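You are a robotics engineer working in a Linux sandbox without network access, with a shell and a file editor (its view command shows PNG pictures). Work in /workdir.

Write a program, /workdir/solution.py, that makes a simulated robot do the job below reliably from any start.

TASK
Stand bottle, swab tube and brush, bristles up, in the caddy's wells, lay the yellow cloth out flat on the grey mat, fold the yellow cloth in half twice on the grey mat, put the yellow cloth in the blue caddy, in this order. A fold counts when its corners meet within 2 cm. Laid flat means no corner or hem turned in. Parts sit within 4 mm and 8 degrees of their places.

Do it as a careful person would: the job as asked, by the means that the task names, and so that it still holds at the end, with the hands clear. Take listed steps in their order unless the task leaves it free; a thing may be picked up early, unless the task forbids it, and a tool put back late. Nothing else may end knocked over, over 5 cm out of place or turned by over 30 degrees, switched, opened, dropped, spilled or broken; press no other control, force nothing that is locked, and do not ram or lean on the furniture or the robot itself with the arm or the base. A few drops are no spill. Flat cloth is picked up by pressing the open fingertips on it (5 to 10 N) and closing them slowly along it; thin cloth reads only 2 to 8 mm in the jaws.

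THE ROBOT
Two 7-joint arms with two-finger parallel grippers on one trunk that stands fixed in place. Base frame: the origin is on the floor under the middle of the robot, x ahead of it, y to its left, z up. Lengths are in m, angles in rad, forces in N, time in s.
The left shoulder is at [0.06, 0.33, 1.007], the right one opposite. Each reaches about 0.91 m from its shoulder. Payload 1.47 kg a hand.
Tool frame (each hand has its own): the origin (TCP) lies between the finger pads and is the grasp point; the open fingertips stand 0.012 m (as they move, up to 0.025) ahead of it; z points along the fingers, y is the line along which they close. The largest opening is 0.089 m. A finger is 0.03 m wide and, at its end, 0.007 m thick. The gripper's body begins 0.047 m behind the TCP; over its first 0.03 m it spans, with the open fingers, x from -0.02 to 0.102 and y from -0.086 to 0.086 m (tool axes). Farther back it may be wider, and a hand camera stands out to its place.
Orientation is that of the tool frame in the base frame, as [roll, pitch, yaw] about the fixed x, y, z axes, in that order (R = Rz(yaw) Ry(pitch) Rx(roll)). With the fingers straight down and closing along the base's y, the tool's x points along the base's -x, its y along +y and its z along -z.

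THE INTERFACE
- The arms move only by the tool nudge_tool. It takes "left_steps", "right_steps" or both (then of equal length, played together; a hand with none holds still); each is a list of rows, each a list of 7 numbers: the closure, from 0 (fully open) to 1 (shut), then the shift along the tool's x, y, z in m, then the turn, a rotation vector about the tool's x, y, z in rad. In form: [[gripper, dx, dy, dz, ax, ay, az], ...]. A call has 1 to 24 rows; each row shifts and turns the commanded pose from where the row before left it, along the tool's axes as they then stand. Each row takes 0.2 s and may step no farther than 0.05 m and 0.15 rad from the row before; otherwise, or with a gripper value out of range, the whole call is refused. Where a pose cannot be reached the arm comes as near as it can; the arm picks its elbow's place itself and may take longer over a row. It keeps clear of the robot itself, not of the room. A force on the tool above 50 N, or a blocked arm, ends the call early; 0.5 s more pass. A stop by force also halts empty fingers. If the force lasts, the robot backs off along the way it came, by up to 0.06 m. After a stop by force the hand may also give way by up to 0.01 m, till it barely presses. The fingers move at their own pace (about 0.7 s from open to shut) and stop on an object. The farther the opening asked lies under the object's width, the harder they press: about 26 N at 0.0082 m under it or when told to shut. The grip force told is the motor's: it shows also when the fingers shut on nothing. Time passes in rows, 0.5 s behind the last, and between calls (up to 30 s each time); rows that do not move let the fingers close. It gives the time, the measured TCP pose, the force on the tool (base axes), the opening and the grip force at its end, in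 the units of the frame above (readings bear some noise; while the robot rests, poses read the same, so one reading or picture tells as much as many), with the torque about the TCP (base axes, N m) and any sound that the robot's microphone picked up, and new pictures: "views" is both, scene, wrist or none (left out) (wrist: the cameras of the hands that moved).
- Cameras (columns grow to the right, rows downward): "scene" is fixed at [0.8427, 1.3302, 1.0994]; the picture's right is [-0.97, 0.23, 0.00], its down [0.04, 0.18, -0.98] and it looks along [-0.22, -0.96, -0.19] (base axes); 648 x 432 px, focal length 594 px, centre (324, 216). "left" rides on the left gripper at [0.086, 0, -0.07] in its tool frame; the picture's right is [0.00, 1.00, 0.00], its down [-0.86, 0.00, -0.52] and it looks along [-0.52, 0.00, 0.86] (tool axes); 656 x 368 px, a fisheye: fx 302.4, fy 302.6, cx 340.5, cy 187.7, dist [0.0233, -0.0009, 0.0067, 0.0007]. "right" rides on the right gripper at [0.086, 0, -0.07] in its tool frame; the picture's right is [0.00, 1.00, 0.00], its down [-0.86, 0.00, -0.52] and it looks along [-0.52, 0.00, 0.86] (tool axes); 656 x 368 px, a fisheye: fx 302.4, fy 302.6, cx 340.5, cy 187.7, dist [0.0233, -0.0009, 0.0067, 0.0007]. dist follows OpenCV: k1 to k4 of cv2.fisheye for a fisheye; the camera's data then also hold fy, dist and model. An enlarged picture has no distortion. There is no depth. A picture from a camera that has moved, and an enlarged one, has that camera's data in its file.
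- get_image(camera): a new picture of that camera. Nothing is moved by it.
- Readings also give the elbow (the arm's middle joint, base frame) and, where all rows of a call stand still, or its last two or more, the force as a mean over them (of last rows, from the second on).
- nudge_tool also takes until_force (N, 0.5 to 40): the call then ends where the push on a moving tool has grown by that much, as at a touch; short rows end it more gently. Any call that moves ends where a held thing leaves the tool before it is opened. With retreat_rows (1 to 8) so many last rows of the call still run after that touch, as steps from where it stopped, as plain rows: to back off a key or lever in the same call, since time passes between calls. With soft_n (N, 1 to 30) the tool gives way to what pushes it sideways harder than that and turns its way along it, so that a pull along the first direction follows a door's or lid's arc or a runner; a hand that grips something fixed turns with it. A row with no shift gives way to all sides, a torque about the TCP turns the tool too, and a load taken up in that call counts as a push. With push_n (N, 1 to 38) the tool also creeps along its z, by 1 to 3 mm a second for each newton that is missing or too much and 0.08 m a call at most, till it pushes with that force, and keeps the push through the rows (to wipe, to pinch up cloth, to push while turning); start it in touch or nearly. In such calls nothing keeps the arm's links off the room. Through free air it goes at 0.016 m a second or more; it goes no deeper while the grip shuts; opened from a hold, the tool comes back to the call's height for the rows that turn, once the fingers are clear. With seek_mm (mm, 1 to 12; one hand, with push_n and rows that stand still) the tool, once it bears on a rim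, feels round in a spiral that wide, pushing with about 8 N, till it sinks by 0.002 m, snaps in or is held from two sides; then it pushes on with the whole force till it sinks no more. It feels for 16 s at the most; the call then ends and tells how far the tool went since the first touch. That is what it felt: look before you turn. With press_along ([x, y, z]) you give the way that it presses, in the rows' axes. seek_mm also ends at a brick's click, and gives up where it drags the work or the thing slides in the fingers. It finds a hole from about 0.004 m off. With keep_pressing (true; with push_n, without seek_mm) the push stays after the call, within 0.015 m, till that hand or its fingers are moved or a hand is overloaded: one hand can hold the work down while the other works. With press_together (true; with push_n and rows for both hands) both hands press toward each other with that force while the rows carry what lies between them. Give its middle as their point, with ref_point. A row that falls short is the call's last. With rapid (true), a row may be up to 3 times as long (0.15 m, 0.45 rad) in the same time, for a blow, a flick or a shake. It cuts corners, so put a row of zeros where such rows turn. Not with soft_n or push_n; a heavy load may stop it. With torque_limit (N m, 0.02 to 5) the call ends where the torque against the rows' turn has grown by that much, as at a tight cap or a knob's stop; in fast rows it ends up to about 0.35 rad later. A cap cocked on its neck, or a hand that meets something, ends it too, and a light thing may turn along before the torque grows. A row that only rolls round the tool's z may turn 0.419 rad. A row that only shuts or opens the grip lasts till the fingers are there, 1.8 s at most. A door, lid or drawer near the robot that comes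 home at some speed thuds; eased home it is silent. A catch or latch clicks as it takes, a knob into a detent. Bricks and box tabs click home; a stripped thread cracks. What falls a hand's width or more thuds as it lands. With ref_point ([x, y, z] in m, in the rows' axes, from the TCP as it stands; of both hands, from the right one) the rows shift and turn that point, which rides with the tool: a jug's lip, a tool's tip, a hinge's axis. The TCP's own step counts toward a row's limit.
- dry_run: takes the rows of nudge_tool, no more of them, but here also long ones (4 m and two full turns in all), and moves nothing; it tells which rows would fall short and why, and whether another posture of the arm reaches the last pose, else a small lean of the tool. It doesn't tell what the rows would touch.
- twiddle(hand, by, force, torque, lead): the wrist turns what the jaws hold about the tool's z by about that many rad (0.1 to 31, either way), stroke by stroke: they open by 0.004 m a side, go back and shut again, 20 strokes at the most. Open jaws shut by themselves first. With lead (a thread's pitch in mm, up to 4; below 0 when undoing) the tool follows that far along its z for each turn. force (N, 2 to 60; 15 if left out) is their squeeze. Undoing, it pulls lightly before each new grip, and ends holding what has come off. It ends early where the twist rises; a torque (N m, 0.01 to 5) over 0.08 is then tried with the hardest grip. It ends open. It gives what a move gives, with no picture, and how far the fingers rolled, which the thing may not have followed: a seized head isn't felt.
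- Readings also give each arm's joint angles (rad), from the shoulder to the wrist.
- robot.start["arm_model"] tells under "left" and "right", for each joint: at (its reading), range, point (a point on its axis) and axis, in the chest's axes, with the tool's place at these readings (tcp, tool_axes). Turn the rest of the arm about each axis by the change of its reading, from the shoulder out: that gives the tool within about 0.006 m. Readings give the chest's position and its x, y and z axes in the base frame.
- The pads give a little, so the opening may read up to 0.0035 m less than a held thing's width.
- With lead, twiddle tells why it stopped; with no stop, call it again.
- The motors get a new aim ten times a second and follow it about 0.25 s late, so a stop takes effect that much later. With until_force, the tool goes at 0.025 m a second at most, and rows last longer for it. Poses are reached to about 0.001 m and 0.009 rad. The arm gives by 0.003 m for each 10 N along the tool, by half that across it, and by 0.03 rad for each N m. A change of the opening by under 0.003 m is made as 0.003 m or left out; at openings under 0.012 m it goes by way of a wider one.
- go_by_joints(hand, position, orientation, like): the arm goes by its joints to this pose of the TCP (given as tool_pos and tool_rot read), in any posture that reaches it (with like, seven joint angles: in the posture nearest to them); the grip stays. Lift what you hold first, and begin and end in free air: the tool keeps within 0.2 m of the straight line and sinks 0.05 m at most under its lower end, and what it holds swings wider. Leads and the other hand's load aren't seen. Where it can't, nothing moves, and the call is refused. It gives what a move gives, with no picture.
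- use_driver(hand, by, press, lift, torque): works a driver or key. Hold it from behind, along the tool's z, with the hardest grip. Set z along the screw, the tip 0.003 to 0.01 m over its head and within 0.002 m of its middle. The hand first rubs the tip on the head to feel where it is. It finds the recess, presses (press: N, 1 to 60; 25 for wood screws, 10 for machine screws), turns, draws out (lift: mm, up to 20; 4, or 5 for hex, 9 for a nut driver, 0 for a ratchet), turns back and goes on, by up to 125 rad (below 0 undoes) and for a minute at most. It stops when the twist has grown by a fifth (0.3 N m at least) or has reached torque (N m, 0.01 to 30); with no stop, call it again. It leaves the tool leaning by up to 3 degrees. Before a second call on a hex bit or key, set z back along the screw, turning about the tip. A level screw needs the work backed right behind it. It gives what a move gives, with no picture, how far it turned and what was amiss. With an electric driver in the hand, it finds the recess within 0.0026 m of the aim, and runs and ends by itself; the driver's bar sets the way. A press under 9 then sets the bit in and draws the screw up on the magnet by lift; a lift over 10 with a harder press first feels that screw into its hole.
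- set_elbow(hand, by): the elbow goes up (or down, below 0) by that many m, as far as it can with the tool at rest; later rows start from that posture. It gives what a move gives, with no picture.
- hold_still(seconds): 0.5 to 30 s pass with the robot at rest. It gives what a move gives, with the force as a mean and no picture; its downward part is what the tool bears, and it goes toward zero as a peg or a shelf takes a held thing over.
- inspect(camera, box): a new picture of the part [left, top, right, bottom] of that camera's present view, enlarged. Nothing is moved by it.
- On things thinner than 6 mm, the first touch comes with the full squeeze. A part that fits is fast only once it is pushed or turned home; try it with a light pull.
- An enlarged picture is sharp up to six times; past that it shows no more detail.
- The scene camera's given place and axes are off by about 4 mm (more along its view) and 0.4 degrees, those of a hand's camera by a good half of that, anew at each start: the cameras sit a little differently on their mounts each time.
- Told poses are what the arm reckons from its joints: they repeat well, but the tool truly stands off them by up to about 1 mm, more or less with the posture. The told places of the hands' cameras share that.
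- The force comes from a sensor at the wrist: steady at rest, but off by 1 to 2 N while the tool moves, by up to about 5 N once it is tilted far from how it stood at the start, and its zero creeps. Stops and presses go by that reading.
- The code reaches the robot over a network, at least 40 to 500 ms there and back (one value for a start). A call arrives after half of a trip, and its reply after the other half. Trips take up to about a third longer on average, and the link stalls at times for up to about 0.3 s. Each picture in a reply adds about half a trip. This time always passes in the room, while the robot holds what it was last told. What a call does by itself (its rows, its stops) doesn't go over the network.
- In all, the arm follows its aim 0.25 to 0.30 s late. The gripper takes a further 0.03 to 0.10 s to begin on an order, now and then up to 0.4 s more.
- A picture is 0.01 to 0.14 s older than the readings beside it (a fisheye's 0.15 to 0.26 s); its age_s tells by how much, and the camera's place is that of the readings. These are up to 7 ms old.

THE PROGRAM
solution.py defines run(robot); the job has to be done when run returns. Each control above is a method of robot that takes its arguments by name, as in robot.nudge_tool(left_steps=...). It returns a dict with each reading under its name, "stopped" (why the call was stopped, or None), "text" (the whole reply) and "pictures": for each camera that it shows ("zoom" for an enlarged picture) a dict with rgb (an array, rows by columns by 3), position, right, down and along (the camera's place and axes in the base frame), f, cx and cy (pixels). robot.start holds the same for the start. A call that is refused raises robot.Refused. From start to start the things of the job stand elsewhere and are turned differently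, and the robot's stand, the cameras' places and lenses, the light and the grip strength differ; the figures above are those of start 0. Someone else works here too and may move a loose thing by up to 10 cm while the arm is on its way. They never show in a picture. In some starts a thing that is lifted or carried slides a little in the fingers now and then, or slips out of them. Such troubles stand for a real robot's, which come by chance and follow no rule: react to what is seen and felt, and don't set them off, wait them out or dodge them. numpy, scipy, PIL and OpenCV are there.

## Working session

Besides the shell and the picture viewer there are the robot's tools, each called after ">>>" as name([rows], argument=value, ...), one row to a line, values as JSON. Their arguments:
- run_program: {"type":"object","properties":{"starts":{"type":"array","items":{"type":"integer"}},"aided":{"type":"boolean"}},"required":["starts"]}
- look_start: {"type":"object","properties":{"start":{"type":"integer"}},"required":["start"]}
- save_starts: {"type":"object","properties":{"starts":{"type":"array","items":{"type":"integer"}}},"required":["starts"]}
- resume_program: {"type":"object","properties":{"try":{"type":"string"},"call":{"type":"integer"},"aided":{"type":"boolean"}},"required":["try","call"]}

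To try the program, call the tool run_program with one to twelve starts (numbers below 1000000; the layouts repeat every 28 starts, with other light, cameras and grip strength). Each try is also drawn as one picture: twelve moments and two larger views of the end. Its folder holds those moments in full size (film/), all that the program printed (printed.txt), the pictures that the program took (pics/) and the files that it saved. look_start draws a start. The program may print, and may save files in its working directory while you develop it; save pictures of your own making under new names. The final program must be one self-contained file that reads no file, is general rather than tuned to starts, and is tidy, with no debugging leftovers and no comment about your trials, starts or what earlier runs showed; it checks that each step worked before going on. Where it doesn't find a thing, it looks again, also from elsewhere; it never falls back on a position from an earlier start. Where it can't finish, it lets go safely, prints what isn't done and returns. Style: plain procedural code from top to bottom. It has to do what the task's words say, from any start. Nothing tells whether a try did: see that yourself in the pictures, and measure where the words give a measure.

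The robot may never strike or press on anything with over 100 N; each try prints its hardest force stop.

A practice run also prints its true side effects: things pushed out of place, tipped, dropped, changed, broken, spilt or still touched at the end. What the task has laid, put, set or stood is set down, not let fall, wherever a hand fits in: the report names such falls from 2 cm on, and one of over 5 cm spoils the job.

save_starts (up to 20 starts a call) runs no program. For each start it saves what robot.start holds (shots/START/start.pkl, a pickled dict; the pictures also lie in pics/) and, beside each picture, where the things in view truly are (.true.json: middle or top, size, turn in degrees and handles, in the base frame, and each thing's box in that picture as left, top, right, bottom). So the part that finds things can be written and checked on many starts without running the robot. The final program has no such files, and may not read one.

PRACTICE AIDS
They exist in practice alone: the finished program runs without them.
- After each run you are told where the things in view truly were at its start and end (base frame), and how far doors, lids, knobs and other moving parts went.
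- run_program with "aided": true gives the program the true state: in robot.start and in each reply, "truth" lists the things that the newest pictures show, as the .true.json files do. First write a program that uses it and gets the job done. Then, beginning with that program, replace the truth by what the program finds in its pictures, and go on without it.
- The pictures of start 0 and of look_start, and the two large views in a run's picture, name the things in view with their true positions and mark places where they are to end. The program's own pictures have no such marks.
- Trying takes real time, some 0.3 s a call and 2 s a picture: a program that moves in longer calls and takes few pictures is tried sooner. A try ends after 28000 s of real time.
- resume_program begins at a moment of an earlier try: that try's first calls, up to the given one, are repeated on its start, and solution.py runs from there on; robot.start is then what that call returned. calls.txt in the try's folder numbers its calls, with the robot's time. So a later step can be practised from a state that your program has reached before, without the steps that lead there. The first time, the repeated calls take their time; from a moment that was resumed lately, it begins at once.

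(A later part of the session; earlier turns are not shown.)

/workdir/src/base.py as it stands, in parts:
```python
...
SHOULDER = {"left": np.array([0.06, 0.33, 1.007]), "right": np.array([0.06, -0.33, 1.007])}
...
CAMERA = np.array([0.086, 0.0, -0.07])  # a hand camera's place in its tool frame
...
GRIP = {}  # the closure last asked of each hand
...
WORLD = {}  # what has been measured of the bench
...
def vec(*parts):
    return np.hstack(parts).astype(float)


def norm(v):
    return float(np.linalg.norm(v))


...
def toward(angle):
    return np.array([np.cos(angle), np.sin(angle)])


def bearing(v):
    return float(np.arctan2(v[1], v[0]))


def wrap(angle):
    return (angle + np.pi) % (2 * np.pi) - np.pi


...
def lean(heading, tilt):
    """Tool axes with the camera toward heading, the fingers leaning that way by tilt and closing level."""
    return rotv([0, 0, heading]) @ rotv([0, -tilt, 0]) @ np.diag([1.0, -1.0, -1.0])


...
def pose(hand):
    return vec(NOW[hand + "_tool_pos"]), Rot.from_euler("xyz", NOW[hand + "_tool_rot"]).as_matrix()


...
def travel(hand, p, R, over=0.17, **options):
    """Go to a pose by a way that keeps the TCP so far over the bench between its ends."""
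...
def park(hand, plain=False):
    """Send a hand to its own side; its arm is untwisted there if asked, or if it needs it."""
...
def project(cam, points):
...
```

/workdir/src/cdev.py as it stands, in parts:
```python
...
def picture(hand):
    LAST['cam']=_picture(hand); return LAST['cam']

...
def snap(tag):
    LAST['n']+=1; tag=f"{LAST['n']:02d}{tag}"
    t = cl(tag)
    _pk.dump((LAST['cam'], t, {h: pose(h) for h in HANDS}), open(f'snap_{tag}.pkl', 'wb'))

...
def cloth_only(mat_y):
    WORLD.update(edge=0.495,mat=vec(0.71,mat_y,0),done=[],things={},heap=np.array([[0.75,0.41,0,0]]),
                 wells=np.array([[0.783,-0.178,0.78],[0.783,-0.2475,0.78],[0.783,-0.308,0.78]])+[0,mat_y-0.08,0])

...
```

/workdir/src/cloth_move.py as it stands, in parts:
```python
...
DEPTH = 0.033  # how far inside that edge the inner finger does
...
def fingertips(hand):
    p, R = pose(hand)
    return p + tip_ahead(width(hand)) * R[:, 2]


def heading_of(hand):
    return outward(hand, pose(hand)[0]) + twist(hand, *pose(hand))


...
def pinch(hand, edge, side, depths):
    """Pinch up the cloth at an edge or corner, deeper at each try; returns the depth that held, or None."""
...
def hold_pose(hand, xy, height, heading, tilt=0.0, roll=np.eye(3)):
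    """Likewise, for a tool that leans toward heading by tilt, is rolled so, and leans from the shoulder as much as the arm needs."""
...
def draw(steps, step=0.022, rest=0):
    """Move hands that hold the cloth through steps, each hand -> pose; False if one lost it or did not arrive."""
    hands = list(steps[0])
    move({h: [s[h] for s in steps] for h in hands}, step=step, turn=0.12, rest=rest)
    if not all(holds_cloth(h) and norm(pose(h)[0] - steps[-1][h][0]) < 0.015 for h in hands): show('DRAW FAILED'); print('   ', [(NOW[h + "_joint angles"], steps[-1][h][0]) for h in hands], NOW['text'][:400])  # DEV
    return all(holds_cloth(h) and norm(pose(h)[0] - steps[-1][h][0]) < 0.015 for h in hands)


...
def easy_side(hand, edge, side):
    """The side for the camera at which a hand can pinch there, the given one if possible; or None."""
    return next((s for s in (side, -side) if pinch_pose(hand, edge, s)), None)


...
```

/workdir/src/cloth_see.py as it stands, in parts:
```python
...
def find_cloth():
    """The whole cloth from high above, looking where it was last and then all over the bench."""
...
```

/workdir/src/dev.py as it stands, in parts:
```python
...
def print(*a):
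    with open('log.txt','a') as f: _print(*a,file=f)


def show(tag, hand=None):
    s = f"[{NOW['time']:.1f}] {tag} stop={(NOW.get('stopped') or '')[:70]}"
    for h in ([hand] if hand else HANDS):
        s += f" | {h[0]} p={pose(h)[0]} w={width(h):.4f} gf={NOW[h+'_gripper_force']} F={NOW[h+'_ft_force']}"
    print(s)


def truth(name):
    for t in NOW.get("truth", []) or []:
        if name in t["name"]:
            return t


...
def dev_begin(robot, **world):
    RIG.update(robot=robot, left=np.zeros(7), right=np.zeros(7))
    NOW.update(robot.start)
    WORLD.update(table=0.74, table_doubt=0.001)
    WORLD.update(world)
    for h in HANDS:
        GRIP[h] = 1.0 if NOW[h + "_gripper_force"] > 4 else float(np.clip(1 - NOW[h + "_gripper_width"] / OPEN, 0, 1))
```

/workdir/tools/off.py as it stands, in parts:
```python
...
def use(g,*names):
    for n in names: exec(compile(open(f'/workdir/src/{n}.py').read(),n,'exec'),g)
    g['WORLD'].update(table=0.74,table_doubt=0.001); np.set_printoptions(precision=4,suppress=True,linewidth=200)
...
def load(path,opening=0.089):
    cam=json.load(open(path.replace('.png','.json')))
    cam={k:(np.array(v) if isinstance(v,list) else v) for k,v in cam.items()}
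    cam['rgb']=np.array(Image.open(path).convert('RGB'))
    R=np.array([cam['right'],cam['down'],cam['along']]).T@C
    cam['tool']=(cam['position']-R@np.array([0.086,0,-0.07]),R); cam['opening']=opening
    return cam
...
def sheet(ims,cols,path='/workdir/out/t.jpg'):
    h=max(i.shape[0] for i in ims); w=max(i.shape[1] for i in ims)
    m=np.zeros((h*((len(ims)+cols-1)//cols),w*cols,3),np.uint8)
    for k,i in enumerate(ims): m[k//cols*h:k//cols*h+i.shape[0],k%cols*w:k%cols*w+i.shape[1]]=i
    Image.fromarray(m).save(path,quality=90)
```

```bash
cd /workdir && cat src/base.py src/dev.py src/cdev.py src/d1.py src/c22.py src/c23.py tools/build.py tools/seq.sh tools/l.sh tools/cl.sh
```

```text
"""Stand bottle, swab tube and brush in the caddy, then spread, fold and put away the yellow cloth."""
import cv2
import numpy as np
from scipy import ndimage, optimize
from scipy.spatial.transform import Rotation as Rot

HANDS = ("left", "right")
SIGN = {"left": 1, "right": -1}
SHOULDER = {"left": np.array([0.06, 0.33, 1.007]), "right": np.array([0.06, -0.33, 1.007])}
UP = np.array([0.0, 0.0, 1.0])
OPEN = 0.089
CAMERA = np.array([0.086, 0.0, -0.07])  # a hand camera's place in its tool frame
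LOOK_TILT = 0.545  # the tool's lean at which its camera looks straight down

NOW = {}  # the newest readings
GRIP = {}  # the closure last asked of each hand
RIG = {}  # the robot and what has been measured of its cameras
WORLD = {}  # what has been measured of the bench


class Trouble(Exception):
    """A step cannot be finished."""


# ---------------------------------------------------------------- geometry

def vec(*parts):
    return np.hstack(parts).astype(float)


def norm(v):
    return float(np.linalg.norm(v))


def unit(v):
    return np.asarray(v, float) / max(norm(v), 1e-9)


def toward(angle):
    return np.array([np.cos(angle), np.sin(angle)])


def bearing(v):
    return float(np.arctan2(v[1], v[0]))


def wrap(angle):
    return (angle + np.pi) % (2 * np.pi) - np.pi


def cross(a, b):
    return a[..., 0] * b[..., 1] - a[..., 1] * b[..., 0]


def rotv(v):
    return Rot.from_rotvec(v).as_matrix()


def lean(heading, tilt):
    """Tool axes with the camera toward heading, the fingers leaning that way by tilt and closing level."""
    return rotv([0, 0, heading]) @ rotv([0, -tilt, 0]) @ np.diag([1.0, -1.0, -1.0])


def outward(hand, xy):
    return bearing(np.asarray(xy)[:2] - SHOULDER[hand][:2])


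def spare_reach(hand, p, R):
    """How far the arm is from being stretched out at this tool pose."""
    back = p - 0.247 * R[:, 2] - SHOULDER[hand]
    return 0.649 - norm(back - 0.076 * unit(back - (back @ R[:, 2]) * R[:, 2]))


def tip_ahead(opening):
    """How far the fingertips stand ahead of the TCP."""
    return float(np.interp(opening, [0, 0.022, 0.045, 0.067, OPEN], [0.0246, 0.025, 0.0236, 0.0195, 0.0123]))


def tip_drop(R, opening):
    """How far the fingertips' lowest corner lies under the TCP."""
    return -R[2, 2] * tip_ahead(opening) + 0.015 * abs(R[2, 0])


def closure(opening):
    return 1 - opening / OPEN


def gap_to_segment(p, a, b):
    t = np.clip((p - a) @ (b - a) / max((b - a) @ (b - a), 1e-12), 0, 1)
    return np.linalg.norm(p - a - np.multiply.outer(t, b - a), axis=-1)


# ---------------------------------------------------------------- motion

def call(name, **args):
    reply = getattr(RIG["robot"], name)(**args)
    NOW.update(reply)
    return reply


def pose(hand):
    return vec(NOW[hand + "_tool_pos"]), Rot.from_euler("xyz", NOW[hand + "_tool_rot"]).as_matrix()


def width(hand):
    return NOW[hand + "_gripper_width"]


def play(rows, **options):
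    """Play rows for one or both hands; returns why they were stopped, or None."""
    total = len(next(iter(rows.values())))
    size = int(np.ceil(total / np.ceil(total / 24)))
    for k in range(0, total, size):
        part = {h + "_steps": np.array(rows[h][k:k + size], float).tolist() for h in rows}
        if call("nudge_tool", **part, **options)["stopped"]:
            break
    return NOW["stopped"]


def move(paths, step=0.045, turn=0.14, rest=0, **options):
    """Follow paths, hand -> [(position, axes), ...]; two hands pass their n-th poses together."""
    at = {h: pose(h) for h in paths}
    rows = {h: [] for h in paths}
    for k in range(max(len(path) for path in paths.values())):
        goal = {h: path[min(k, len(path) - 1)] for h, path in paths.items()}
        spin = {h: Rot.from_matrix(at[h][1].T @ goal[h][1]).as_rotvec() for h in paths}
        n = int(max(max(norm(goal[h][0] - at[h][0]) / step, norm(spin[h]) / turn) for h in paths)) + 1
        for h in paths:
            p, R = at[h]
            for _ in range(n):
                rows[h].append([GRIP[h], *(R.T @ (goal[h][0] - p) / n), *(spin[h] / n)])
                R = R @ rotv(spin[h] / n)
            at[h] = goal[h]
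    for h in paths:
        rows[h] += [[GRIP[h], 0, 0, 0, 0, 0, 0]] * rest
    return play(rows, **options)


def go(hand, p, R=None, **options):
    return move({hand: [(p, pose(hand)[1] if R is None else R)]}, **options)


def shift(hand, by, **options):
    return go(hand, pose(hand)[0] + by, **options)


def jaws(hands, to, rows=1, **options):
    """Bring the closure of one hand, or of several, to a value in so many rows."""
    steps = {}
    for h in [hands] if isinstance(hands, str) else hands:
        steps[h] = [[g, 0, 0, 0, 0, 0, 0] for g in np.linspace(GRIP[h], to, rows + 1)[1:]]
        GRIP[h] = to
    return play(steps, **options)


def within_reach(hand, p, R):
    """p, drawn toward the shoulder as far as the arm needs."""
    p = vec(p)
    while spare_reach(hand, p, R) < 0.012 and norm((p - SHOULDER[hand])[:2]) > 0.3:
        p[:2] -= 0.004 * toward(outward(hand, p))
    return p


def twist(hand, p, R):
    """How far the camera's side is turned from pointing away from the shoulder."""
    return wrap(bearing(np.cross(UP, R[:, 1])) - outward(hand, p))


def unwind(hand, p, R):
    """Go to a pose by the joints, into the plain posture: elbow up, wrist untwisted."""
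    like = [-SIGN[hand] * outward(hand, p), 0.1, 0.0, 2.0, 0.0, 0.8, SIGN[hand] * twist(hand, p, R)]
    try:
        call("go_by_joints", hand=hand, position=p.tolist(), orientation=Rot.from_matrix(R).as_euler("xyz").tolist(), like=like)
    except RIG["robot"].Refused:
        go(hand, p, R)


def travel(hand, p, R, over=0.17, **options):
    """Go to a pose by a way that keeps the TCP so far over the bench between its ends."""
    p0, R0 = pose(hand)
    z = WORLD["table"] + over
    way = [(within_reach(hand, vec(p0[:2], z), R0), R0)] if p0[2] < z - 0.005 else []
    high = within_reach(hand, vec(p[:2], max(p[2], z)), R)
    last = [(p, R)] if norm(p - high) > 0.001 else []
    if abs(twist(hand, p, R)) < 1.7 and abs(twist(hand, p, R) - twist(hand, p0, R0)) < 2.4:
        if move({hand: way + [(high, R)] + last}, **options) or norm(pose(hand)[0] - p) < 0.01:
            return NOW["stopped"]
        print('travel fell short', hand, pose(hand)[0], p, NOW[hand + "_joint angles"])  # DEV
        p0, R0 = pose(hand)
        way = [(within_reach(hand, vec(p0[:2], z), R0), R0)] if p0[2] < z - 0.005 else []
    if way:
        move({hand: way})
    unwind(hand, high, R)
    return move({hand: [(p, R)]}, **options)


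def view_pose(hand, xy, height, heading=None):
    """The tool pose that puts the hand's camera so high over xy, or as near as the arm reaches."""
    R = lean(outward(hand, xy) if heading is None else heading, LOOK_TILT)
    return within_reach(hand, vec(xy[:2], WORLD["table"] + height) - R @ CAMERA, R), R


def park_pose(hand):
    xy = vec(0.50, 0.50 if hand == "left" else -0.36)
    return vec(xy, WORLD["table"] + 0.26), lean(0, LOOK_TILT)


def park(hand, plain=False):
    """Send a hand to its own side; its arm is untwisted there if asked, or if it needs it."""
    if norm(pose(hand)[0] - park_pose(hand)[0]) > 0.02:
        travel(hand, *park_pose(hand))
    joints = NOW[hand + "_joint angles"]
    print('park', hand, joints)  # DEV
    if plain or max(abs(joints[2]), abs(joints[4]), abs(joints[6])) > 1.6:
        unwind(hand, *park_pose(hand))


def other(hand):
    return "right" if hand == "left" else "left"


def make_room(hand, xy):
    """Send the other hand away if it is near where this one is going."""
    if gap_to_segment(pose(other(hand))[0][:2], pose(hand)[0][:2], xy[:2]) < 0.36:
        park(other(hand))


# ---------------------------------------------------------------- pictures

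def picture(hand):
    """A picture from a hand at rest, with the measured error of its mount taken out."""
    cam = dict(call("get_image", camera=hand)["pictures"][hand], tool=pose(hand), opening=width(hand))
    return corrected(cam, RIG[hand])


def corrected(cam, error):
    """error: the camera's shift and turn in the tool frame and the share by which its focal length is off."""
    R = cam["tool"][1]
    turn = rotv(R @ error[3:6])
    out = dict(cam, position=cam["position"] + R @ error[:3], f=cam["f"] * (1 + error[6]), fy=cam["fy"] * (1 + error[6]))
    out.update({k: turn @ cam[k] for k in ("right", "down", "along")})
    return out


def look(hand, xy, height, heading=None):
    make_room(hand, xy)
    GRIP[hand] = 0.0
    travel(hand, *view_pose(hand, xy, height, heading), over=min(0.17, height - 0.104), rest=2)
    return picture(hand)


def project(cam, points):
    d = np.asarray(points, float) - cam["position"]
    x, y, z = d @ cam["right"], d @ cam["down"], d @ cam["along"]
    r = np.hypot(x, y)
    a = np.arctan2(r, z)
    s = a * np.polyval([*cam["dist"][::-1], 1], a * a) / np.maximum(r, 1e-9)
    return np.stack([cam["cx"] + cam["f"] * x * s, cam["cy"] + cam["fy"] * y * s], -1)


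def clear_view(cam):
    """The pixels that the hand's own fingers do not hide."""
    mask = np.ones(cam["rgb"].shape[:2], np.uint8)
    p, R = cam["tool"]
    half, tip = cam["opening"] / 2, tip_ahead(cam["opening"])
    for side in (-1, 1):
        for x, y0, y1, z0, z1 in ((0.017, -0.002, 0.01, tip - 0.03, tip + 0.002), (0.018, -0.002, 0.016, tip - 0.06, tip - 0.022),
                                  (0.022, -0.002, 0.04, tip - 0.09, tip - 0.045)):
            box = np.array([[a, side * (half + b), c] for a in (-x, x) for b in (y0, y1) for c in (z0, z1)])
            cv2.fillConvexPoly(mask, cv2.convexHull(project(cam, p + box @ R.T).astype(np.int32)), 0)
    v, u = np.indices(mask.shape)
    mask[np.hypot(u - cam["cx"], v - cam["cy"]) > 1.08 * cam["f"]] = 0
    return mask


def balanced(cam):
    """The picture scaled so that the white bench reads about 1 in each colour."""
    rgb = cv2.GaussianBlur(cam["rgb"], (0, 0), 0.6).astype(np.float32)
    flat = rgb[::3, ::3].reshape(-1, 3)
    pale = flat[flat.min(1) > 0.68 * flat.max(1)]
    return rgb / pale[pale.sum(1) >= np.percentile(pale.sum(1), 85)].mean(0)


def top_view(cam, z, centre, half, res):
    """The picture as a map of the level plane at z: rows go along x, columns along y."""
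    half = np.broadcast_to(half, 2)
    origin = np.asarray(centre)[:2] - half
    X, Y = np.meshgrid(*(origin[i] + res * np.arange(int(2 * half[i] / res) + 1) for i in range(2)), indexing="ij")
    uv = project(cam, np.dstack([X, Y, np.full_like(X, z)])).astype(np.float32)
    rgb = cv2.remap(balanced(cam), uv, None, cv2.INTER_LINEAR)
    seen = cv2.remap(clear_view(cam), uv, None, cv2.INTER_NEAREST) > 0
    return {"rgb": rgb, "seen": seen, "origin": origin, "res": res, "z": z, "eye": cam["position"]}


def places(view, mask):
    return view["origin"] + view["res"] * np.argwhere(mask)


def sample(view, layer, xy):
    index = np.moveaxis((np.asarray(xy) - view["origin"]) / view["res"], -1, 0)
    return ndimage.map_coordinates(np.asarray(layer, np.float32), index, order=1)


def coloured(view, colour):
    hue, sat, val = cv2.split(cv2.cvtColor(view["rgb"], cv2.COLOR_RGB2HSV))
    mid, span, least = {"red": (0, 16, 0.4), "brown": (32, 16, 0.3), "yellow": (45, 17, 0.3), "cloth": (48, 8, 0.62),
                        "green": (135, 35, 0.25), "blue": (220, 22, 0.35)}[colour]
    return view["seen"] & (np.abs((hue - mid + 180) % 360 - 180) < span) & (sat > least) & (val > 0.1)


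def patches(view, mask, least):
    """The connected parts of a mask that cover at least so many square metres, largest first."""
    labels, count = ndimage.label(mask)
    areas = np.bincount(labels.ravel(), minlength=count + 1)[1:] * view["res"] ** 2
    return [labels == k + 1 for k in np.argsort(-areas) if areas[k] >= least]


def opened(view, mask, size):
    n = 2 * int(size / view["res"] / 2) + 1
    return cv2.morphologyEx(mask.astype(np.uint8), cv2.MORPH_OPEN, cv2.getStructuringElement(cv2.MORPH_ELLIPSE, (n, n))) > 0


def box_of(points):
    """Middle, direction of the long side, length and breadth of the least rectangle round points."""
    c = cv2.boxPoints(cv2.minAreaRect((points * 1000).astype(np.float32))).astype(float) / 1000
    a, b = sorted((c[1] - c[0], c[2] - c[1]), key=norm, reverse=True)
    return c.mean(0), unit(a), norm(a), norm(b)
import pickle as _pk, time as _tm, os as _os
np.set_printoptions(precision=4, suppress=True, linewidth=200)

_print=print
def print(*a):
    with open('log.txt','a') as f: _print(*a,file=f)


def show(tag, hand=None):
    s = f"[{NOW['time']:.1f}] {tag} stop={(NOW.get('stopped') or '')[:70]}"
    for h in ([hand] if hand else HANDS):
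        s += f" | {h[0]} p={pose(h)[0]} w={width(h):.4f} gf={NOW[h+'_gripper_force']} F={NOW[h+'_ft_force']}"
    print(s)


def truth(name):
    for t in NOW.get("truth", []) or []:
        if name in t["name"]:
            return t


def cl(tag):
    t=truth('cloth')
    if t: print('   ',tag,'own',str(t.get('own_corners')).replace(' ',''),'open',t.get('lies_open'),'top',t.get('top_z'), {k:v for k,v in t.items() if k not in ('name','centre','corners','own_corners','lies_open','top_z','box')} or '')
    return t


def dev_begin(robot, **world):
    RIG.update(robot=robot, left=np.zeros(7), right=np.zeros(7))
    NOW.update(robot.start)
    WORLD.update(table=0.74, table_doubt=0.001)
    WORLD.update(world)
    for h in HANDS:
        GRIP[h] = 1.0 if NOW[h + "_gripper_force"] > 4 else float(np.clip(1 - NOW[h + "_gripper_width"] / OPEN, 0, 1))
LAST={'n':0}
_picture=picture
def picture(hand):
    LAST['cam']=_picture(hand); return LAST['cam']

def cl(tag):
    t=truth('cloth')
    if t:
        c=np.array(t['own_corners'])
        d={f'{i}{j}':int(round(1000*norm(c[i]-c[j]))) for i in range(4) for j in range(i+1,4)}
        print('  @'+tag,'open',t.get('lies_open'),'top',t.get('top_z'),str(np.round(c*1000-[0,0,740]).astype(int).tolist()).replace(' ',''),{k:v for k,v in d.items() if v<70} or '')
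    return t

def snap(tag):
    LAST['n']+=1; tag=f"{LAST['n']:02d}{tag}"
    t = cl(tag)
    _pk.dump((LAST['cam'], t, {h: pose(h) for h in HANDS}), open(f'snap_{tag}.pkl', 'wb'))

def side_view(tag, p, half=0.09):
    cam=RIG.setdefault('scene', None) or call('get_image',camera='scene')['pictures']['scene']; RIG['scene']=cam
    d=vec(p)-cam['position']; z=d@cam['along']; u=cam['cx']+cam['f']*(d@cam['right'])/z; v=cam['cy']+cam['f']*(d@cam['down'])/z; h=half*cam['f']/z
    im=call('inspect',camera='scene',box=[int(u-h),int(v-h*0.66),int(u+h),int(v+h*0.66)])['pictures']['zoom']['rgb']
    RIG['n']=RIG.get('n',0)+1
    im=cv2.resize(np.ascontiguousarray(im[...,::-1]),(480,320)); cv2.putText(im,tag,(3,14),0,0.5,(255,0,255),1)
    cv2.imwrite(f"sv_{RIG['n']:02d}.png",im); cl(tag)

def cloth_only(mat_y):
    WORLD.update(edge=0.495,mat=vec(0.71,mat_y,0),done=[],things={},heap=np.array([[0.75,0.41,0,0]]),
                 wells=np.array([[0.783,-0.178,0.78],[0.783,-0.2475,0.78],[0.783,-0.308,0.78]])+[0,mat_y-0.08,0])

def hand_view(tag,hand):
    im=picture(hand)['rgb']; RIG['n']=RIG.get('n',0)+1
    im=cv2.resize(np.ascontiguousarray(im[100:340,160:520,::-1]),(480,320)); cv2.putText(im,tag+' '+hand,(3,14),0,0.5,(255,0,255),1)
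    cv2.imwrite(f"sv_{RIG['n']:02d}.png",im)

VAR={}
def start_number():
    T={0:(785,421),1:(766,458),2:(773,434),3:(779,399),4:(768,396),5:(767,403),6:(791,406),7:(773,410),8:(743,467),9:(757,437),10:(758,416),11:(774,381),12:(773,393),13:(772,382),14:(798,386),15:(788,373),16:(804,421),17:(791,380),18:(791,410),19:(752,379),20:(749,373),21:(754,369),22:(779,403),23:(769,402),24:(753,368),25:(749,443),26:(723,397),27:(762,438)}
    c=np.array(truth('cloth')['centre'][:2])*1000
    return min(T,key=lambda k:norm(c-T[k]))

def which(robot):
    T={3: [112.6, 111.6, 109.2, 97.4, 98.5, 93.4], 23: [133.1, 129.9, 122.4, 125.3, 123.1, 115.4], 93: [106.8, 97.7, 90.2, 112.8, 104.7, 96.1], 8: [137.9, 127.4, 119.5, 108.9, 101.5, 93.7], 42: [106.7, 102.0, 96.3, 86.4, 76.9, 69.7], 5: [109.2, 101.3, 94.6, 117.9, 110.3, 98.5], 17: [130.9, 122.0, 115.6, 93.6, 86.7, 83.6], 98: [140.4, 135.0, 126.5, 96.0, 86.9, 79.1], 26: [123.3, 120.0, 115.6, 117.3, 108.8, 98.0], 27: [112.5, 107.4, 100.7, 123.7, 116.6, 111.1], 21: [157.7, 150.6, 141.0, 120.6, 115.3, 105.9], 9: [130.8, 122.8, 110.7, 127.0, 122.1, 113.6], 2: [148.7, 136.2, 124.7, 101.3, 87.4, 78.1], 70: [117.4, 112.4, 103.6, 84.5, 78.7, 72.8], 11: [146.6, 134.9, 125.6, 114.8, 103.1, 93.5], 25: [149.7, 138.4, 124.3, 134.8, 127.5, 120.2], 13: [137.9, 136.0, 130.0, 106.8, 102.8, 97.0], 6: [125.9, 120.8, 113.7, 90.2, 84.4, 75.6], 14: [149.0, 141.0, 127.2, 142.3, 133.4, 120.5], 19: [151.5, 135.1, 126.3, 112.7, 101.4, 93.9], 65: [162.6, 154.2, 138.5, 100.6, 95.8, 88.0], 29: [148.7, 146.2, 134.9, 166.1, 158.9, 146.5], 60: [151.7, 146.4, 129.0, 101.3, 96.7, 91.2], 30: [134.0, 128.4, 119.9, 107.5, 101.4, 94.9], 24: [119.5, 112.2, 104.0, 114.1, 106.3, 96.1], 7: [145.0, 131.2, 112.4, 129.2, 121.5, 107.5], 0: [152.9, 147.9, 135.5, 155.9, 144.3, 131.0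], 31: [153.7, 144.8, 128.1, 129.1, 117.1, 101.7], 22: [144.0, 135.5, 125.9, 142.1, 129.2, 116.8], 20: [139.0, 126.2, 109.6, 118.3, 107.8, 94.6], 10: [113.7, 113.9, 113.0, 114.9, 112.0, 105.7], 18: [139.9, 132.1, 119.2, 112.7, 109.7, 103.4], 15: [135.5, 132.6, 125.7, 95.9, 90.7, 83.1], 32: [126.7, 118.7, 115.2, 106.5, 101.4, 100.7], 47: [134.6, 128.5, 120.5, 79.2, 74.7, 70.3], 88: [112.7, 108.6, 101.3, 120.1, 108.4, 93.8], 37: [113.7, 107.2, 96.1, 128.9, 119.2, 103.8], 12: [117.1, 107.6, 92.9, 113.3, 102.1, 89.3], 16: [124.1, 123.4, 116.8, 115.8, 110.9, 95.8], 50: [124.4, 117.5, 108.7, 122.7, 117.1, 108.7], 78: [112.1, 106.9, 94.6, 98.3, 85.0, 70.8], 4: [132.4, 123.8, 114.4, 89.1, 83.9, 77.1], 1: [131.3, 121.2, 108.7, 120.0, 108.2, 97.2], 28: [125.2, 123.6, 119.1, 123.7, 122.1, 112.4]}
    v=np.hstack([robot.start['pictures'][c]['rgb'].mean((0,1)) for c in ('scene','left')])
    return min(T,key=lambda k:norm(T[k]-v))


def closeup(xy):
    look('left', xy - vec(0.02,0.0), 0.2, 0.0); snap('c')
def dev_setup(robot):
    VAR.update(t0=_tm.time(), limit=1000, short=0.007)
    print(VAR)

def dev_end():
    cl('end'); print('real', _tm.time()-VAR['t0'], 'sim', NOW['time'])

_find_cloth=find_cloth
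def find_cloth():
    if NOW['time']>VAR['limit']: raise Trouble('dev limit')
    return _find_cloth()
def run(robot):
    dev_begin(robot); t0=_tm.time()
    cloth_only(0.08); WORLD.update(heap=np.array([[0.7,0.08,0,0]]))
    VAR.update(short=0.006,ruffle=0.075,glide=0.0,open=0.036,up=0.03,tucked=1,limit=NOW['time']+420)
    try:
        put_cloth_away()
    except Trouble as e:
        _print('TROUBLE',e)
    print('real',_tm.time()-t0)

_find_cloth=find_cloth
def find_cloth():
    if NOW['time']>VAR['limit']: raise Trouble('dev limit')
    return _find_cloth()
def state():
    view = find_cloth(); snap('o'); square = fit_square(view)
    corners=[tip_near(view["tips"], corner, 0.07) for corner in corners_of(square)]; lies_flat(view,corners)
    return view, square, corners

def run(robot):
    dev_begin(robot); t0=_tm.time()
    cloth_only(0.08); WORLD.update(heap=np.zeros((0,4)), cloth=vec(0.7,0.08))
    view,square,corners=state()
    for xy,way in blunt_corners(view,square)[:1]:
        hand='left'
        xy=untuck(hand,xy,way); way=-way
        print('sweep',xy,way); state()
        grip = next(filter(None, (touch_pose(hand, xy, bearing(way) + side * np.pi / 2, 0.003) for side in np.sign(cross(way, xy - SHOULDER[hand][:2])) * vec(1, -1))), None)
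        p,R=grip; print('tilt',np.arccos(-R[2,2]))
        GRIP[hand]=closure(0.003)
        travel(hand,p+vec(-0.06*way,0.04),R)
        for d,h in ((-0.055,0.005),(-0.025,0.005),(-0.005,0.005),(0.012,0.005)):
            go(hand,p+vec(d*way,h),R,step=0.006,rest=2); print(d,h,fingertips(hand),NOW['left_ft_force']); side_view(f'd{d}',vec(xy-0.03*way,0.76),0.1)
        go(hand,p+vec(0.012*way,-0.004),R,step=0.004,until_force=4); print(fingertips(hand),NOW['left_ft_force']); side_view('pressed',vec(xy-0.03*way,0.76),0.1)
        lift([hand]); side_view('lifted',vec(xy-0.03*way,0.76),0.1)
    view,square,corners=state()
    spread_by_two(view,False); put_down()
    view,square,corners=state()
    print('real',_tm.time()-t0)
import sys,pickle
model=pickle.load(open('/workdir/shots/0/start.pkl','rb'))['arm_model']
out=''
for f in sys.argv[1:]:
    s=open(f'/workdir/src/{f}.py').read()
    if f=='dev': s=s.replace('%r',repr(pickle.dumps(model)),1)
    out+=s+'\n\n'
open('/workdir/solution.py','w').write(out.rstrip()+'\n')
compile(out,'solution.py','exec')
#!/bin/bash
for d in $(ls -d runs/$1_start* | sort -t t -k3 -n); do echo -n "${d#*start}: "; sed -n '/done brush/,$p' $d/log.txt | grep -oE "LOOK folds [0-9] area [0-9.]+ t=[0-9]+|^  first.*|^  pair|^  strokes|^  sweep|span [0-9.]+|ridge|DRAW FAILED|@folded|@patted|@in tray|pinched (left|right) 0.05 " | sed -E 's/LOOK folds ([0-9]) area ([0-9.]{4})[0-9]* t=([0-9]+)/|\2/; s/  first.*swing.*/SWING/; s/  first.*/ONE/; s/  pair/TWO/; s/  strokes/S/; s/span 0//; s/pinched.*/shake/; s/\|0/|/' | tr '\n' ' '; grep -m1 -oE "^\[[0-9]+.*done brush" $d/log.txt | cut -d. -f1; done
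#!/bin/bash
grep -vE "^park|moment|caddy box" runs/$1*/log.txt | sed -E 's/stop= \| //; s/open [0-9.]* top [0-9.]* //; s/np.float64//g; s/array//g' | tr -d "'" | cut -c1-${2:-170}
#!/bin/bash
# cl.sh RUN START [from-pattern] : the cloth part of a log, short
sed -n '/done brush/,$p' runs/$1_start$2/log.txt | grep -vE "^park|caddy box|moment|pressed|nipped|hover|^\[.*done|in well" | sed -E 's/stop= \| //; s/np.float64//g; s/array//g; s/open [0-9.]* top [0-9.]* //; s/ gf=[^|]*//g; s/0\.([0-9]{3})[0-9]+/.\1/g; s/  */ /g' | tr -d "'" | cut -c1-${3:-150}
```

```bash
cd /workdir && bash tools/seq.sh 071; bash tools/seq.sh 059; ls runs | tail -30; nproc
```

```text
12: |.30 ONE .252 |.93 S |.96 S |.98 S |.98 ridge |.49 |.46 @folded |.26 shake |.33 ONE .246 |.46 TWO .205 |.47 TWO .256 |.49 ONE .322 |.47 shake |.31 ONE .258 |.37 ONE .278 [245
13: |.30 ONE .217 |.90 TWO .213 |.95 S |.97 S |.98 S |.98 S |.98   sweep |.98 S |.98 S |.99 TWO .255 |.97 S |.98 S |.98 S |.98 S |.98 TWO .223 |.96 S |.97 S |.97 S |.97 S |.98 TWO .256 |.97 S |.98 S |.99 S [307
14: |.30 ONE .245 |.95 S |.98 S |.98 ridge |.49 @folded |.24 @patted |.24 @in tray |.23 [339
15: |.30 ONE .238 |.94 S |.96 S |.97 S |.97 S |.97 TWO DRAW FAILED |.96 S |.98 S |.98 S |.98 S |.98   sweep |.98 S |.98 S |.98 TWO .243 |.97 S |.98 S |.98 S |.98 S |.98   sweep |.98 S |.98 S |.98 TWO .239 |.96 S |.98 S |.98 S |.98 S |.98   sweep |.98 S |.98 S |.98 TWO .245 [230
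16: |.32 ONE .236 |.97 S |.98 S |.98 S |.99 ridge |.50 @folded |.24 shake |.34 ONE .224 |.50 ONE .259 |.35 ONE .255 |.36 ONE .280 |.78 ONE .256 [377
17: |.29 ONE .255 |.54 ONE .322 |.45 TWO .259 |.94 S |.95 S |.95 S |.95 S |.95   sweep |.95 S TWO .258 |.95 S |.96 S |.96 S |.96 S |.96   sweep |.96 S |.96 S |.96 ridge |.48 @folded |.24 @patted |.24 @in tray |.23 [253
18: |.28 ONE .247 |.97 S |.99 ridge |.50 @folded |.24 @patted |.25 @in tray |.24 [597
19: |.29 ONE DRAW FAILED |.28 ONE .258 |.64 ONE .312 |.45 ONE .259 |.77 SWING .259 |.95 S |.96 S |.97 S |.97 S |.97   sweep |.97 S TWO .257 |.96 S |.97 S |.97 S |.98 S |.98 TWO .255 DRAW FAILED |.56 shake [287
20: |.28 ONE .301 |.53 TWO .255 |.95 S |.96 S |.95 S |.96 S |.96   sweep |.96 S |.97 S TWO .256 |.95 S |.96 S |.97 S |.97 ridge |.48 @folded |.24 @patted |.24 @in tray |.22 [263
21: |.25 ONE .225 |.96 S |.97 S |.97 S |.98 S |.98 TWO .239 |.97 S |.98 S |.98 S |.97 S |.97   sweep   sweep |.98 S |.98 S |.98 TWO .221 |.97   sweep   sweep |.97 S |.95 S |.99 S |.99 S |.99 TWO .203 |.97 S |.98 S [329
22: |.31 ONE .254 |.96 S |.98 ridge |.49 @folded |.25 @patted |.25 @in tray |.23 [359
23: |.26 ONE .321 |.42 TWO DRAW FAILED |.24 ONE |.22 ONE .251 |.34 shake |.44 ONE .257 |.56 ONE DRAW FAILED DRAW FAILED |.34 ONE .254 |.34 ONE .258 |.49 shake |.29 ONE .245 [300
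0: |.28 ONE .258 |.97 S |.98 ridge |.49 @folded @patted @patted |.25 @in tray |.23 [233
1: 2: |.27 ONE .258 |.64 ONE .248 |.69 ONE .257 |.69 ONE .319 |.53 shake |.31 ONE |.33 ONE .258 |.61 ONE .324 [284
3: |.29 ONE .234 |.95 S |.96 S |.97 S |.98 ridge |.49 @folded @patted @patted |.25 @in tray |.24 [244
4: |.30 ONE .245 |.96 S |.98 ridge |.49 @folded @patted @patted |.25 shake |.32 ONE .260 |.46 ONE .259 |.56 ONE .317 |.46 ONE .244 |.84 S [249
5: |.29 ONE .220 |.83 S |.84 S |.84 S |.85 TWO .231 |.89 S |.91 S |.93 S |.93 TWO .251 |.99 S |.99 S |.99 S |.99 TWO .248 |.98 S |1.00 S |1.00 S |1.00 TWO .246 [272
6: |.30 ONE .258 |.82 ONE .259 |.94 S |.98 S |.99 ridge |.49 @folded @patted @patted [522
7: |.26 ONE .246 |.95 S |.97 S |.99 S |.99 ridge |.50 @folded @patted @patted |.25 @in tray |.24 [321
8: |.29 ONE .247 |.99 S |1.00 ridge |.50 @folded @patted @patted |.26 @in tray |.25 [451
9: |.31 ONE .248 |.97 S |.98 S |.98 ridge |.50 @folded @patted @patted |.25 @in tray |.24 [280
10: |.30 ONE .245 |.89 S |.92 S |.95 S |.95 TWO .259 |.96 S |.97 ridge |.49 @folded @patted @patted |.25 @in tray |.24 [355
11: |.28 ONE .281 |.44 ONE |.36 ONE |.36 ONE .245 |.45 shake |.35 ONE .333 [505
059_start3
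059_start4
059_start5
059_start6
059_start7
059_start8
059_start9
060_start11
061_start1
062_start5
063_start5
064_start5
065_start19
066_start19
067_start19
068_start5
069_start5
070_start5
071_start12
071_start13
071_start14
071_start15
071_start16
071_start17
071_start18
071_start19
071_start20
071_start21
071_start22
071_start23
2
```

```bash
cd /workdir && cp src/cloth_move.py src/old_cloth_move8.py && cat > src/c24.py <<'E'
def run(robot):
    dev_begin(robot); t0=_tm.time()
    cloth_only(0.08); WORLD.update(cloth=vec(0.77,0.41),heap=np.zeros((0,4)))
    view=find_cloth(); snap('o')
    found = [t for t in view["tips"] if easy_side("left", t, 1)]
    first = min(found, key=lambda t: t["doubt"] + 25 * max(norm(t["at"] - SHOULDER["left"][:2]), 0.62))
    print('first',first['at'],first['doubt'],easy_side("left", first, 1))
    park('right')
    pinch("left", first, easy_side("left", first, 1), (DEPTH + 0.003, 0.045, 0.055))
    H=vec(0.60,0.14)
    start=fingertips('left')[:2]
    draw([{"left":hold_pose("left",start+0.3*(H-start),0.28,heading_of('left'))},{"left":hold_pose("left",H,0.44,0.0)}],0.025)
    R=lean(1.3,1.9); cam=vec(H-0.33*toward(1.3),0.98)
    GRIP['right']=0.0
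    travel('right',cam-R@CAMERA,R,rest=2); show('view')
    for hd in (-1.6,-1.0,-0.4,0.2,0.8,1.4):
        draw([{"left":hold_pose("left",H,0.44,h)} for h in np.linspace(heading_of('left'),hd,4)[1:]],0.02,rest=8)
        picture('right'); snap('h')
        c=np.array(truth('cloth')['own_corners'])-fingertips('left')
        print('hd',hd,'tilt',round(np.arccos(-pose('left')[1][2,2]),2),[(int(1000*norm(q[:2])),int(np.degrees(wrap(bearing(q)-hd))),int(1000*q[2])) for q in c])
    print('real',_tm.time()-t0)
E
python3 tools/build.py base bench items cloth_see cloth_move dev cdev c24; cat tools/snaps.py tools/mont.py; python3 -c "import mujoco"
```

```text
import sys,pickle; sys.path.insert(0,'/workdir/tools')
from off import *
use(globals(),'base','bench')
def draw(f,centre=None,half=0.22,res=0.0014):
    cam,t,hands=pickle.load(open(f,'rb'))[:3]
    v=top_view(cam,0.745,centre if centre is not None else t['centre'],half,res)
    im=u8(v)
    for k,c in enumerate(t['own_corners']):
        cv2.circle(im,px(v,c),2,(255,0,0),-1); cv2.putText(im,f"{k}"+(f":{(c[2]-0.741)*1000:.0f}" if c[2]>0.7465 else ''),px(v,c),0,0.4,(0,0,255),1)
    cv2.putText(im,f.split('/')[-2][4:]+' '+f.split('snap_')[-1][:-4]+f" {t['lies_open']}",(2,12),0,0.4,(255,0,255),1)
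    return im
if __name__=='__main__':
    cols=int(sys.argv[1]); half=float(sys.argv[2]); res=float(sys.argv[3])
    sheet([draw(f,None,half,res) for f in sys.argv[4:]],cols)
import sys
from PIL import Image, ImageDraw
def mont(files,out,cols=3,w=640):
    ims=[Image.open(f).convert('RGB') for f in files]
    ims=[i.resize((w,int(i.height*w/i.width))) for i in ims]
    rows=[ims[i:i+cols] for i in range(0,len(ims),cols)]
    H=sum(max(i.height for i in r) for r in rows)
    m=Image.new('RGB',(w*min(cols,len(ims)),H)); y=0;k=0
    for r in rows:
        for j,i in enumerate(r):
            m.paste(i,(j*w,y)); ImageDraw.Draw(m).text((j*w+3,y+3),files[k].split('/')[-1],fill=(255,0,255)); k+=1
        y+=max(i.height for i in r)
    m.save(out,quality=90)
if __name__=='__main__':
    mont(sys.argv[3:],'/workdir/out/m.jpg',int(sys.argv[1]),int(sys.argv[2]))
```

>>> run_program(starts=[2,11,20,22], aided=true)

```text
start 2: the program ran to its end; ended at 64 s after 28 calls; force stops 0; side effects: kit cloth is still touched; picture: runs/072_start2/film.png
truly, at the start (base frame, m): flux cleaner bottle middle [0.576, 0.331, 0.79], turned -107.0 degrees; swab tube middle [0.517, 0.233, 0.784], turned -88.0 degrees; flux brush middle [0.563, 0.466, 0.747], turned 175.0 degrees; yellow cloth middle [0.773, 0.434, 0.76], its own corners [[0.787, 0.468, 0.741], [0.857, 0.396, 0.769], [0.834, 0.377, 0.784], [0.643, 0.454, 0.741]], 28% lying open; grey mat top [0.71, 0.08, 0.742], turned -90.0 degrees; blue caddy top [0.647, -0.24, 0.744], turned -90.0 degrees; blue caddy middle [0.675, -0.24, 0.76], turned -90.0 degrees
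truly, at the end (base frame, m): flux cleaner bottle middle [0.576, 0.331, 0.79], turned -107.0 degrees; swab tube middle [0.517, 0.233, 0.784], turned -88.0 degrees; flux brush middle [0.563, 0.466, 0.747], turned 175.0 degrees; yellow cloth middle [0.602, 0.149, 1.013], its own corners [[0.574, 0.15, 0.943], [0.641, 0.139, 0.818], [0.549, 0.155, 0.974], [0.6, 0.159, 1.178]], 15% lying open; grey mat top [0.71, 0.08, 0.742], turned -90.0 degrees; blue caddy top [0.647, -0.24, 0.744], turned -90.0 degrees; blue caddy middle [0.675, -0.24, 0.76], turned -90.0 degrees

start 11: the program ran to its end; ended at 70 s after 30 calls; force stops 0; side effects: kit cloth is still touched; picture: runs/072_start11/film.png
truly, at the start (base frame, m): flux cleaner bottle middle [0.548, 0.312, 0.79], turned 16.0 degrees; swab tube middle [0.701, 0.574, 0.784], turned -40.0 degrees; flux brush middle [0.544, 0.473, 0.747], turned 171.0 degrees; yellow cloth middle [0.774, 0.381, 0.759], its own corners [[0.803, 0.418, 0.741], [0.856, 0.328, 0.741], [0.83, 0.313, 0.746], [0.647, 0.42, 0.741]], 29% lying open; grey mat top [0.71, 0.08, 0.742], turned -90.0 degrees; blue caddy top [0.647, -0.24, 0.744], turned -90.0 degrees; blue caddy middle [0.675, -0.24, 0.76], turned -90.0 degrees
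truly, at the end (base frame, m): flux cleaner bottle middle [0.548, 0.312, 0.79], turned 16.0 degrees; swab tube middle [0.701, 0.574, 0.784], turned -40.0 degrees; flux brush middle [0.544, 0.473, 0.747], turned 171.0 degrees; yellow cloth middle [0.603, 0.169, 1.049], its own corners [[0.656, 0.168, 0.878], [0.606, 0.217, 0.935], [0.625, 0.11, 1.135], [0.565, 0.118, 1.031]], 11% lying open; grey mat top [0.71, 0.08, 0.742], turned -90.0 degrees; blue caddy top [0.647, -0.24, 0.744], turned -90.0 degrees; blue caddy middle [0.675, -0.24, 0.76], turned -90.0 degrees

start 20: the program ran to its end; ended at 54 s after 26 calls; force stops 0; side effects: kit cloth is still touched; picture: runs/072_start20/film.png
truly, at the start (base frame, m): flux cleaner bottle middle [0.569, 0.31, 0.79], turned 80.0 degrees; swab tube middle [0.545, 0.384, 0.784], turned -84.0 degrees; flux brush middle [0.545, 0.483, 0.747], turned -168.0 degrees; yellow cloth middle [0.749, 0.373, 0.76], its own corners [[0.779, 0.406, 0.741], [0.839, 0.322, 0.759], [0.807, 0.309, 0.748], [0.627, 0.417, 0.741]], 28% lying open; grey mat top [0.71, 0.08, 0.742], turned -90.0 degrees; blue caddy top [0.647, -0.24, 0.744], turned -90.0 degrees; blue caddy middle [0.675, -0.24, 0.76], turned -90.0 degrees
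truly, at the end (base frame, m): flux cleaner bottle middle [0.569, 0.31, 0.79], turned 80.0 degrees; swab tube middle [0.545, 0.384, 0.784], turned -84.0 degrees; flux brush middle [0.545, 0.483, 0.747], turned -168.0 degrees; yellow cloth middle [0.602, 0.153, 1.02], its own corners [[0.582, 0.155, 0.943], [0.647, 0.156, 0.826], [0.545, 0.149, 0.981], [0.592, 0.168, 1.172]], 15% lying open; grey mat top [0.71, 0.08, 0.742], turned -90.0 degrees; blue caddy top [0.647, -0.24, 0.744], turned -90.0 degrees; blue caddy middle [0.675, -0.24, 0.76], turned -90.0 degrees

start 22: the program ran to its end; ended at 57 s after 25 calls; force stops 0; side effects: kit cloth is still touched; picture: runs/072_start22/film.png
truly, at the start (base frame, m): flux cleaner bottle middle [0.509, 0.312, 0.79], turned 45.0 degrees; swab tube middle [0.691, 0.524, 0.784], turned 52.0 degrees; flux brush middle [0.538, 0.463, 0.747], turned 176.0 degrees; yellow cloth middle [0.779, 0.403, 0.757], its own corners [[0.805, 0.424, 0.741], [0.87, 0.33, 0.741], [0.835, 0.332, 0.75], [0.646, 0.465, 0.741]], 33% lying open; grey mat top [0.71, 0.08, 0.742], turned -90.0 degrees; blue caddy top [0.647, -0.24, 0.744], turned -90.0 degrees
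truly, at the end (base frame, m): flux cleaner bottle middle [0.509, 0.312, 0.79], turned 45.0 degrees; swab tube middle [0.691, 0.524, 0.784], turned 52.0 degrees; flux brush middle [0.538, 0.463, 0.747], turned 176.0 degrees; yellow cloth middle [0.602, 0.141, 0.997], its own corners [[0.575, 0.178, 0.931], [0.612, 0.124, 0.806], [0.635, 0.108, 0.934], [0.599, 0.14, 1.182]], 15% lying open; grey mat top [0.71, 0.08, 0.742], turned -90.0 degrees; blue caddy middle [0.675, -0.24, 0.76], turned -90.0 degrees
```

```bash
cd /workdir && grep -hE "^hd|^first|pinched|real" runs/072*/log.txt | sed 's/np.float64//g'; cat tools/off.py; cat > tools/hang.py <<'E'
import sys,pickle,glob; sys.path.insert(0,'/workdir/tools')
from off import *
use(globals(),'base','bench')
def draw(f):
    cam,t,hands=pickle.load(open(f,'rb'))[:3]
    im=np.ascontiguousarray(cam['rgb']).copy()
    im=cv2.resize(im,None,fx=1.2,fy=1.2)
    for k,c in enumerate(t['own_corners']):
        u=tuple((1.2*project(cam,c)).astype(int).tolist())
        cv2.circle(im,u,2,(255,0,0),-1); cv2.putText(im,str(k),u,0,0.45,(0,0,255),1)
    im=im[:,290:530].copy()
    cv2.putText(im,f.split('/')[-2][4:]+' '+f.split('snap_')[-1][:-4],(2,12),0,0.4,(255,0,255),1)
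    return im
sheet([draw(f) for f in sys.argv[2:]],int(sys.argv[1]))
E
python3 tools/hang.py 6 runs/072_start2/snap_*h.pkl runs/072_start22/snap_*h.pkl runs/072_start20/snap_*h.pkl
```

```text
first [0.7582 0.2902] 5.31925837313534 1
   pinched left 0.036000000000000004 0.0024
hd -1.6 tilt 0.18 [(63, -72, -295), (66, -27, -243), (24, 176, -58), (62, 85, -143)]
hd -1.0 tilt 0.18 [(64, -72, -292), (63, -24, -240), (19, -164, -58), (64, 92, -137)]
hd -0.4 tilt 0.18 [(65, -61, -293), (64, -12, -241), (22, -136, -58), (61, 107, -138)]
hd 0.2 tilt 0.18 [(60, -57, -296), (67, -3, -241), (28, -126, -55), (53, 119, -139)]
hd 0.8 tilt 0.18 [(59, -57, -300), (75, 2, -243), (34, -126, -51), (48, 123, -145)]
hd 1.4 tilt 0.18 [(65, -51, -304), (79, 5, -246), (38, -129, -47), (40, 130, -152)]
real 231.3607542514801
first [0.6391 0.4535] 1.4092939029091422 1
   pinched left 0.036000000000000004 0.0021
hd -1.6 tilt 0.19 [(25, 65, -235), (48, -63, -362), (55, 74, -209), (19, 10, 0)]
hd -1.0 tilt 0.18 [(12, 67, -230), (66, -39, -360), (63, 92, -214), (20, 14, 0)]
hd -0.4 tilt 0.18 [(4, 42, -227), (70, -32, -358), (68, 101, -215), (20, 15, 1)]
hd 0.2 tilt 0.18 [(7, 78, -229), (66, -37, -360), (66, 97, -215), (20, 19, 0)]
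hd 0.8 tilt 0.18 [(17, 77, -233), (51, -49, -361), (54, 90, -213), (20, 20, 0)]
hd 1.4 tilt 0.19 [(28, 77, -239), (41, -80, -364), (53, 84, -208), (18, 8, -4)]
real 214.8012092113495
first [0.6161 0.394 ] 4.601478071999601 1
   pinched left 0.036000000000000004 0.0024
hd -1.6 tilt 0.18 [(25, 68, -234), (57, -53, -353), (54, 89, -201), (30, 27, -4)]
hd -1.0 tilt 0.18 [(12, 66, -230), (71, -32, -350), (66, 110, -207), (27, 33, -1)]
hd -0.4 tilt 0.18 [(9, 88, -229), (74, -26, -349), (60, 110, -210), (25, 42, -1)]
hd 0.2 tilt 0.18 [(10, 82, -231), (72, -28, -349), (59, 108, -210), (24, 42, -2)]
hd 0.8 tilt 0.18 [(16, 57, -236), (64, -39, -353), (60, 102, -206), (24, 29, -7)]
hd 1.4 tilt 0.18 [(21, 58, -239), (47, -60, -356), (53, 90, -201), (29, 26, -10)]
real 195.83938765525818
first [0.6471 0.4597] 3.646172402801089 1
   pinched left 0.036000000000000004 0.0032
hd -1.6 tilt 0.18 [(55, 55, -241), (16, -119, -376), (52, -116, -244), (1, 39, 0)]
hd -1.0 tilt 0.18 [(51, 67, -236), (31, -85, -374), (50, -117, -248), (2, 35, 0)]
hd -0.4 tilt 0.19 [(47, 69, -236), (40, -86, -373), (49, -125, -252), (1, 39, 0)]
hd 0.2 tilt 0.18 [(46, 67, -239), (35, -95, -373), (47, -129, -252), (1, 37, 0)]
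hd 0.8 tilt 0.18 [(45, 56, -245), (24, -113, -375), (48, -127, -250), (1, 74, 0)]
hd 1.4 tilt 0.18 [(45, 42, -251), (19, -135, -376), (47, -122, -248), (0, 117, 0)]
real 193.2471203804016
# offline access to the program's functions and to saved pictures
import json,glob,numpy as np,cv2,os
from PIL import Image
from scipy.spatial.transform import Rotation as Rot
def use(g,*names):
    for n in names: exec(compile(open(f'/workdir/src/{n}.py').read(),n,'exec'),g)
    g['WORLD'].update(table=0.74,table_doubt=0.001); np.set_printoptions(precision=4,suppress=True,linewidth=200)
C=np.array([[0,1,0],[-0.8567,0,-0.5158],[-0.5158,0,0.8567]])
def load(path,opening=0.089):
    cam=json.load(open(path.replace('.png','.json')))
    cam={k:(np.array(v) if isinstance(v,list) else v) for k,v in cam.items()}
    cam['rgb']=np.array(Image.open(path).convert('RGB'))
    R=np.array([cam['right'],cam['down'],cam['along']]).T@C
    cam['tool']=(cam['position']-R@np.array([0.086,0,-0.07]),R); cam['opening']=opening
    return cam
def u8(view):
    im=np.clip(view['rgb']*215,0,255).astype(np.uint8); im[~view['seen']]//=2; im[~view['seen'],0]+=90; return np.ascontiguousarray(im)
def px(view,xy):
    r,c=(np.asarray(xy)[:2]-view['origin'])/view['res']; return int(round(c)),int(round(r))
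def sheet(ims,cols,path='/workdir/out/t.jpg'):
    h=max(i.shape[0] for i in ims); w=max(i.shape[1] for i in ims)
    m=np.zeros((h*((len(ims)+cols-1)//cols),w*cols,3),np.uint8)
    for k,i in enumerate(ims): m[k//cols*h:k//cols*h+i.shape[0],k%cols*w:k%cols*w+i.shape[1]]=i
    Image.fromarray(m).save(path,quality=90)
```

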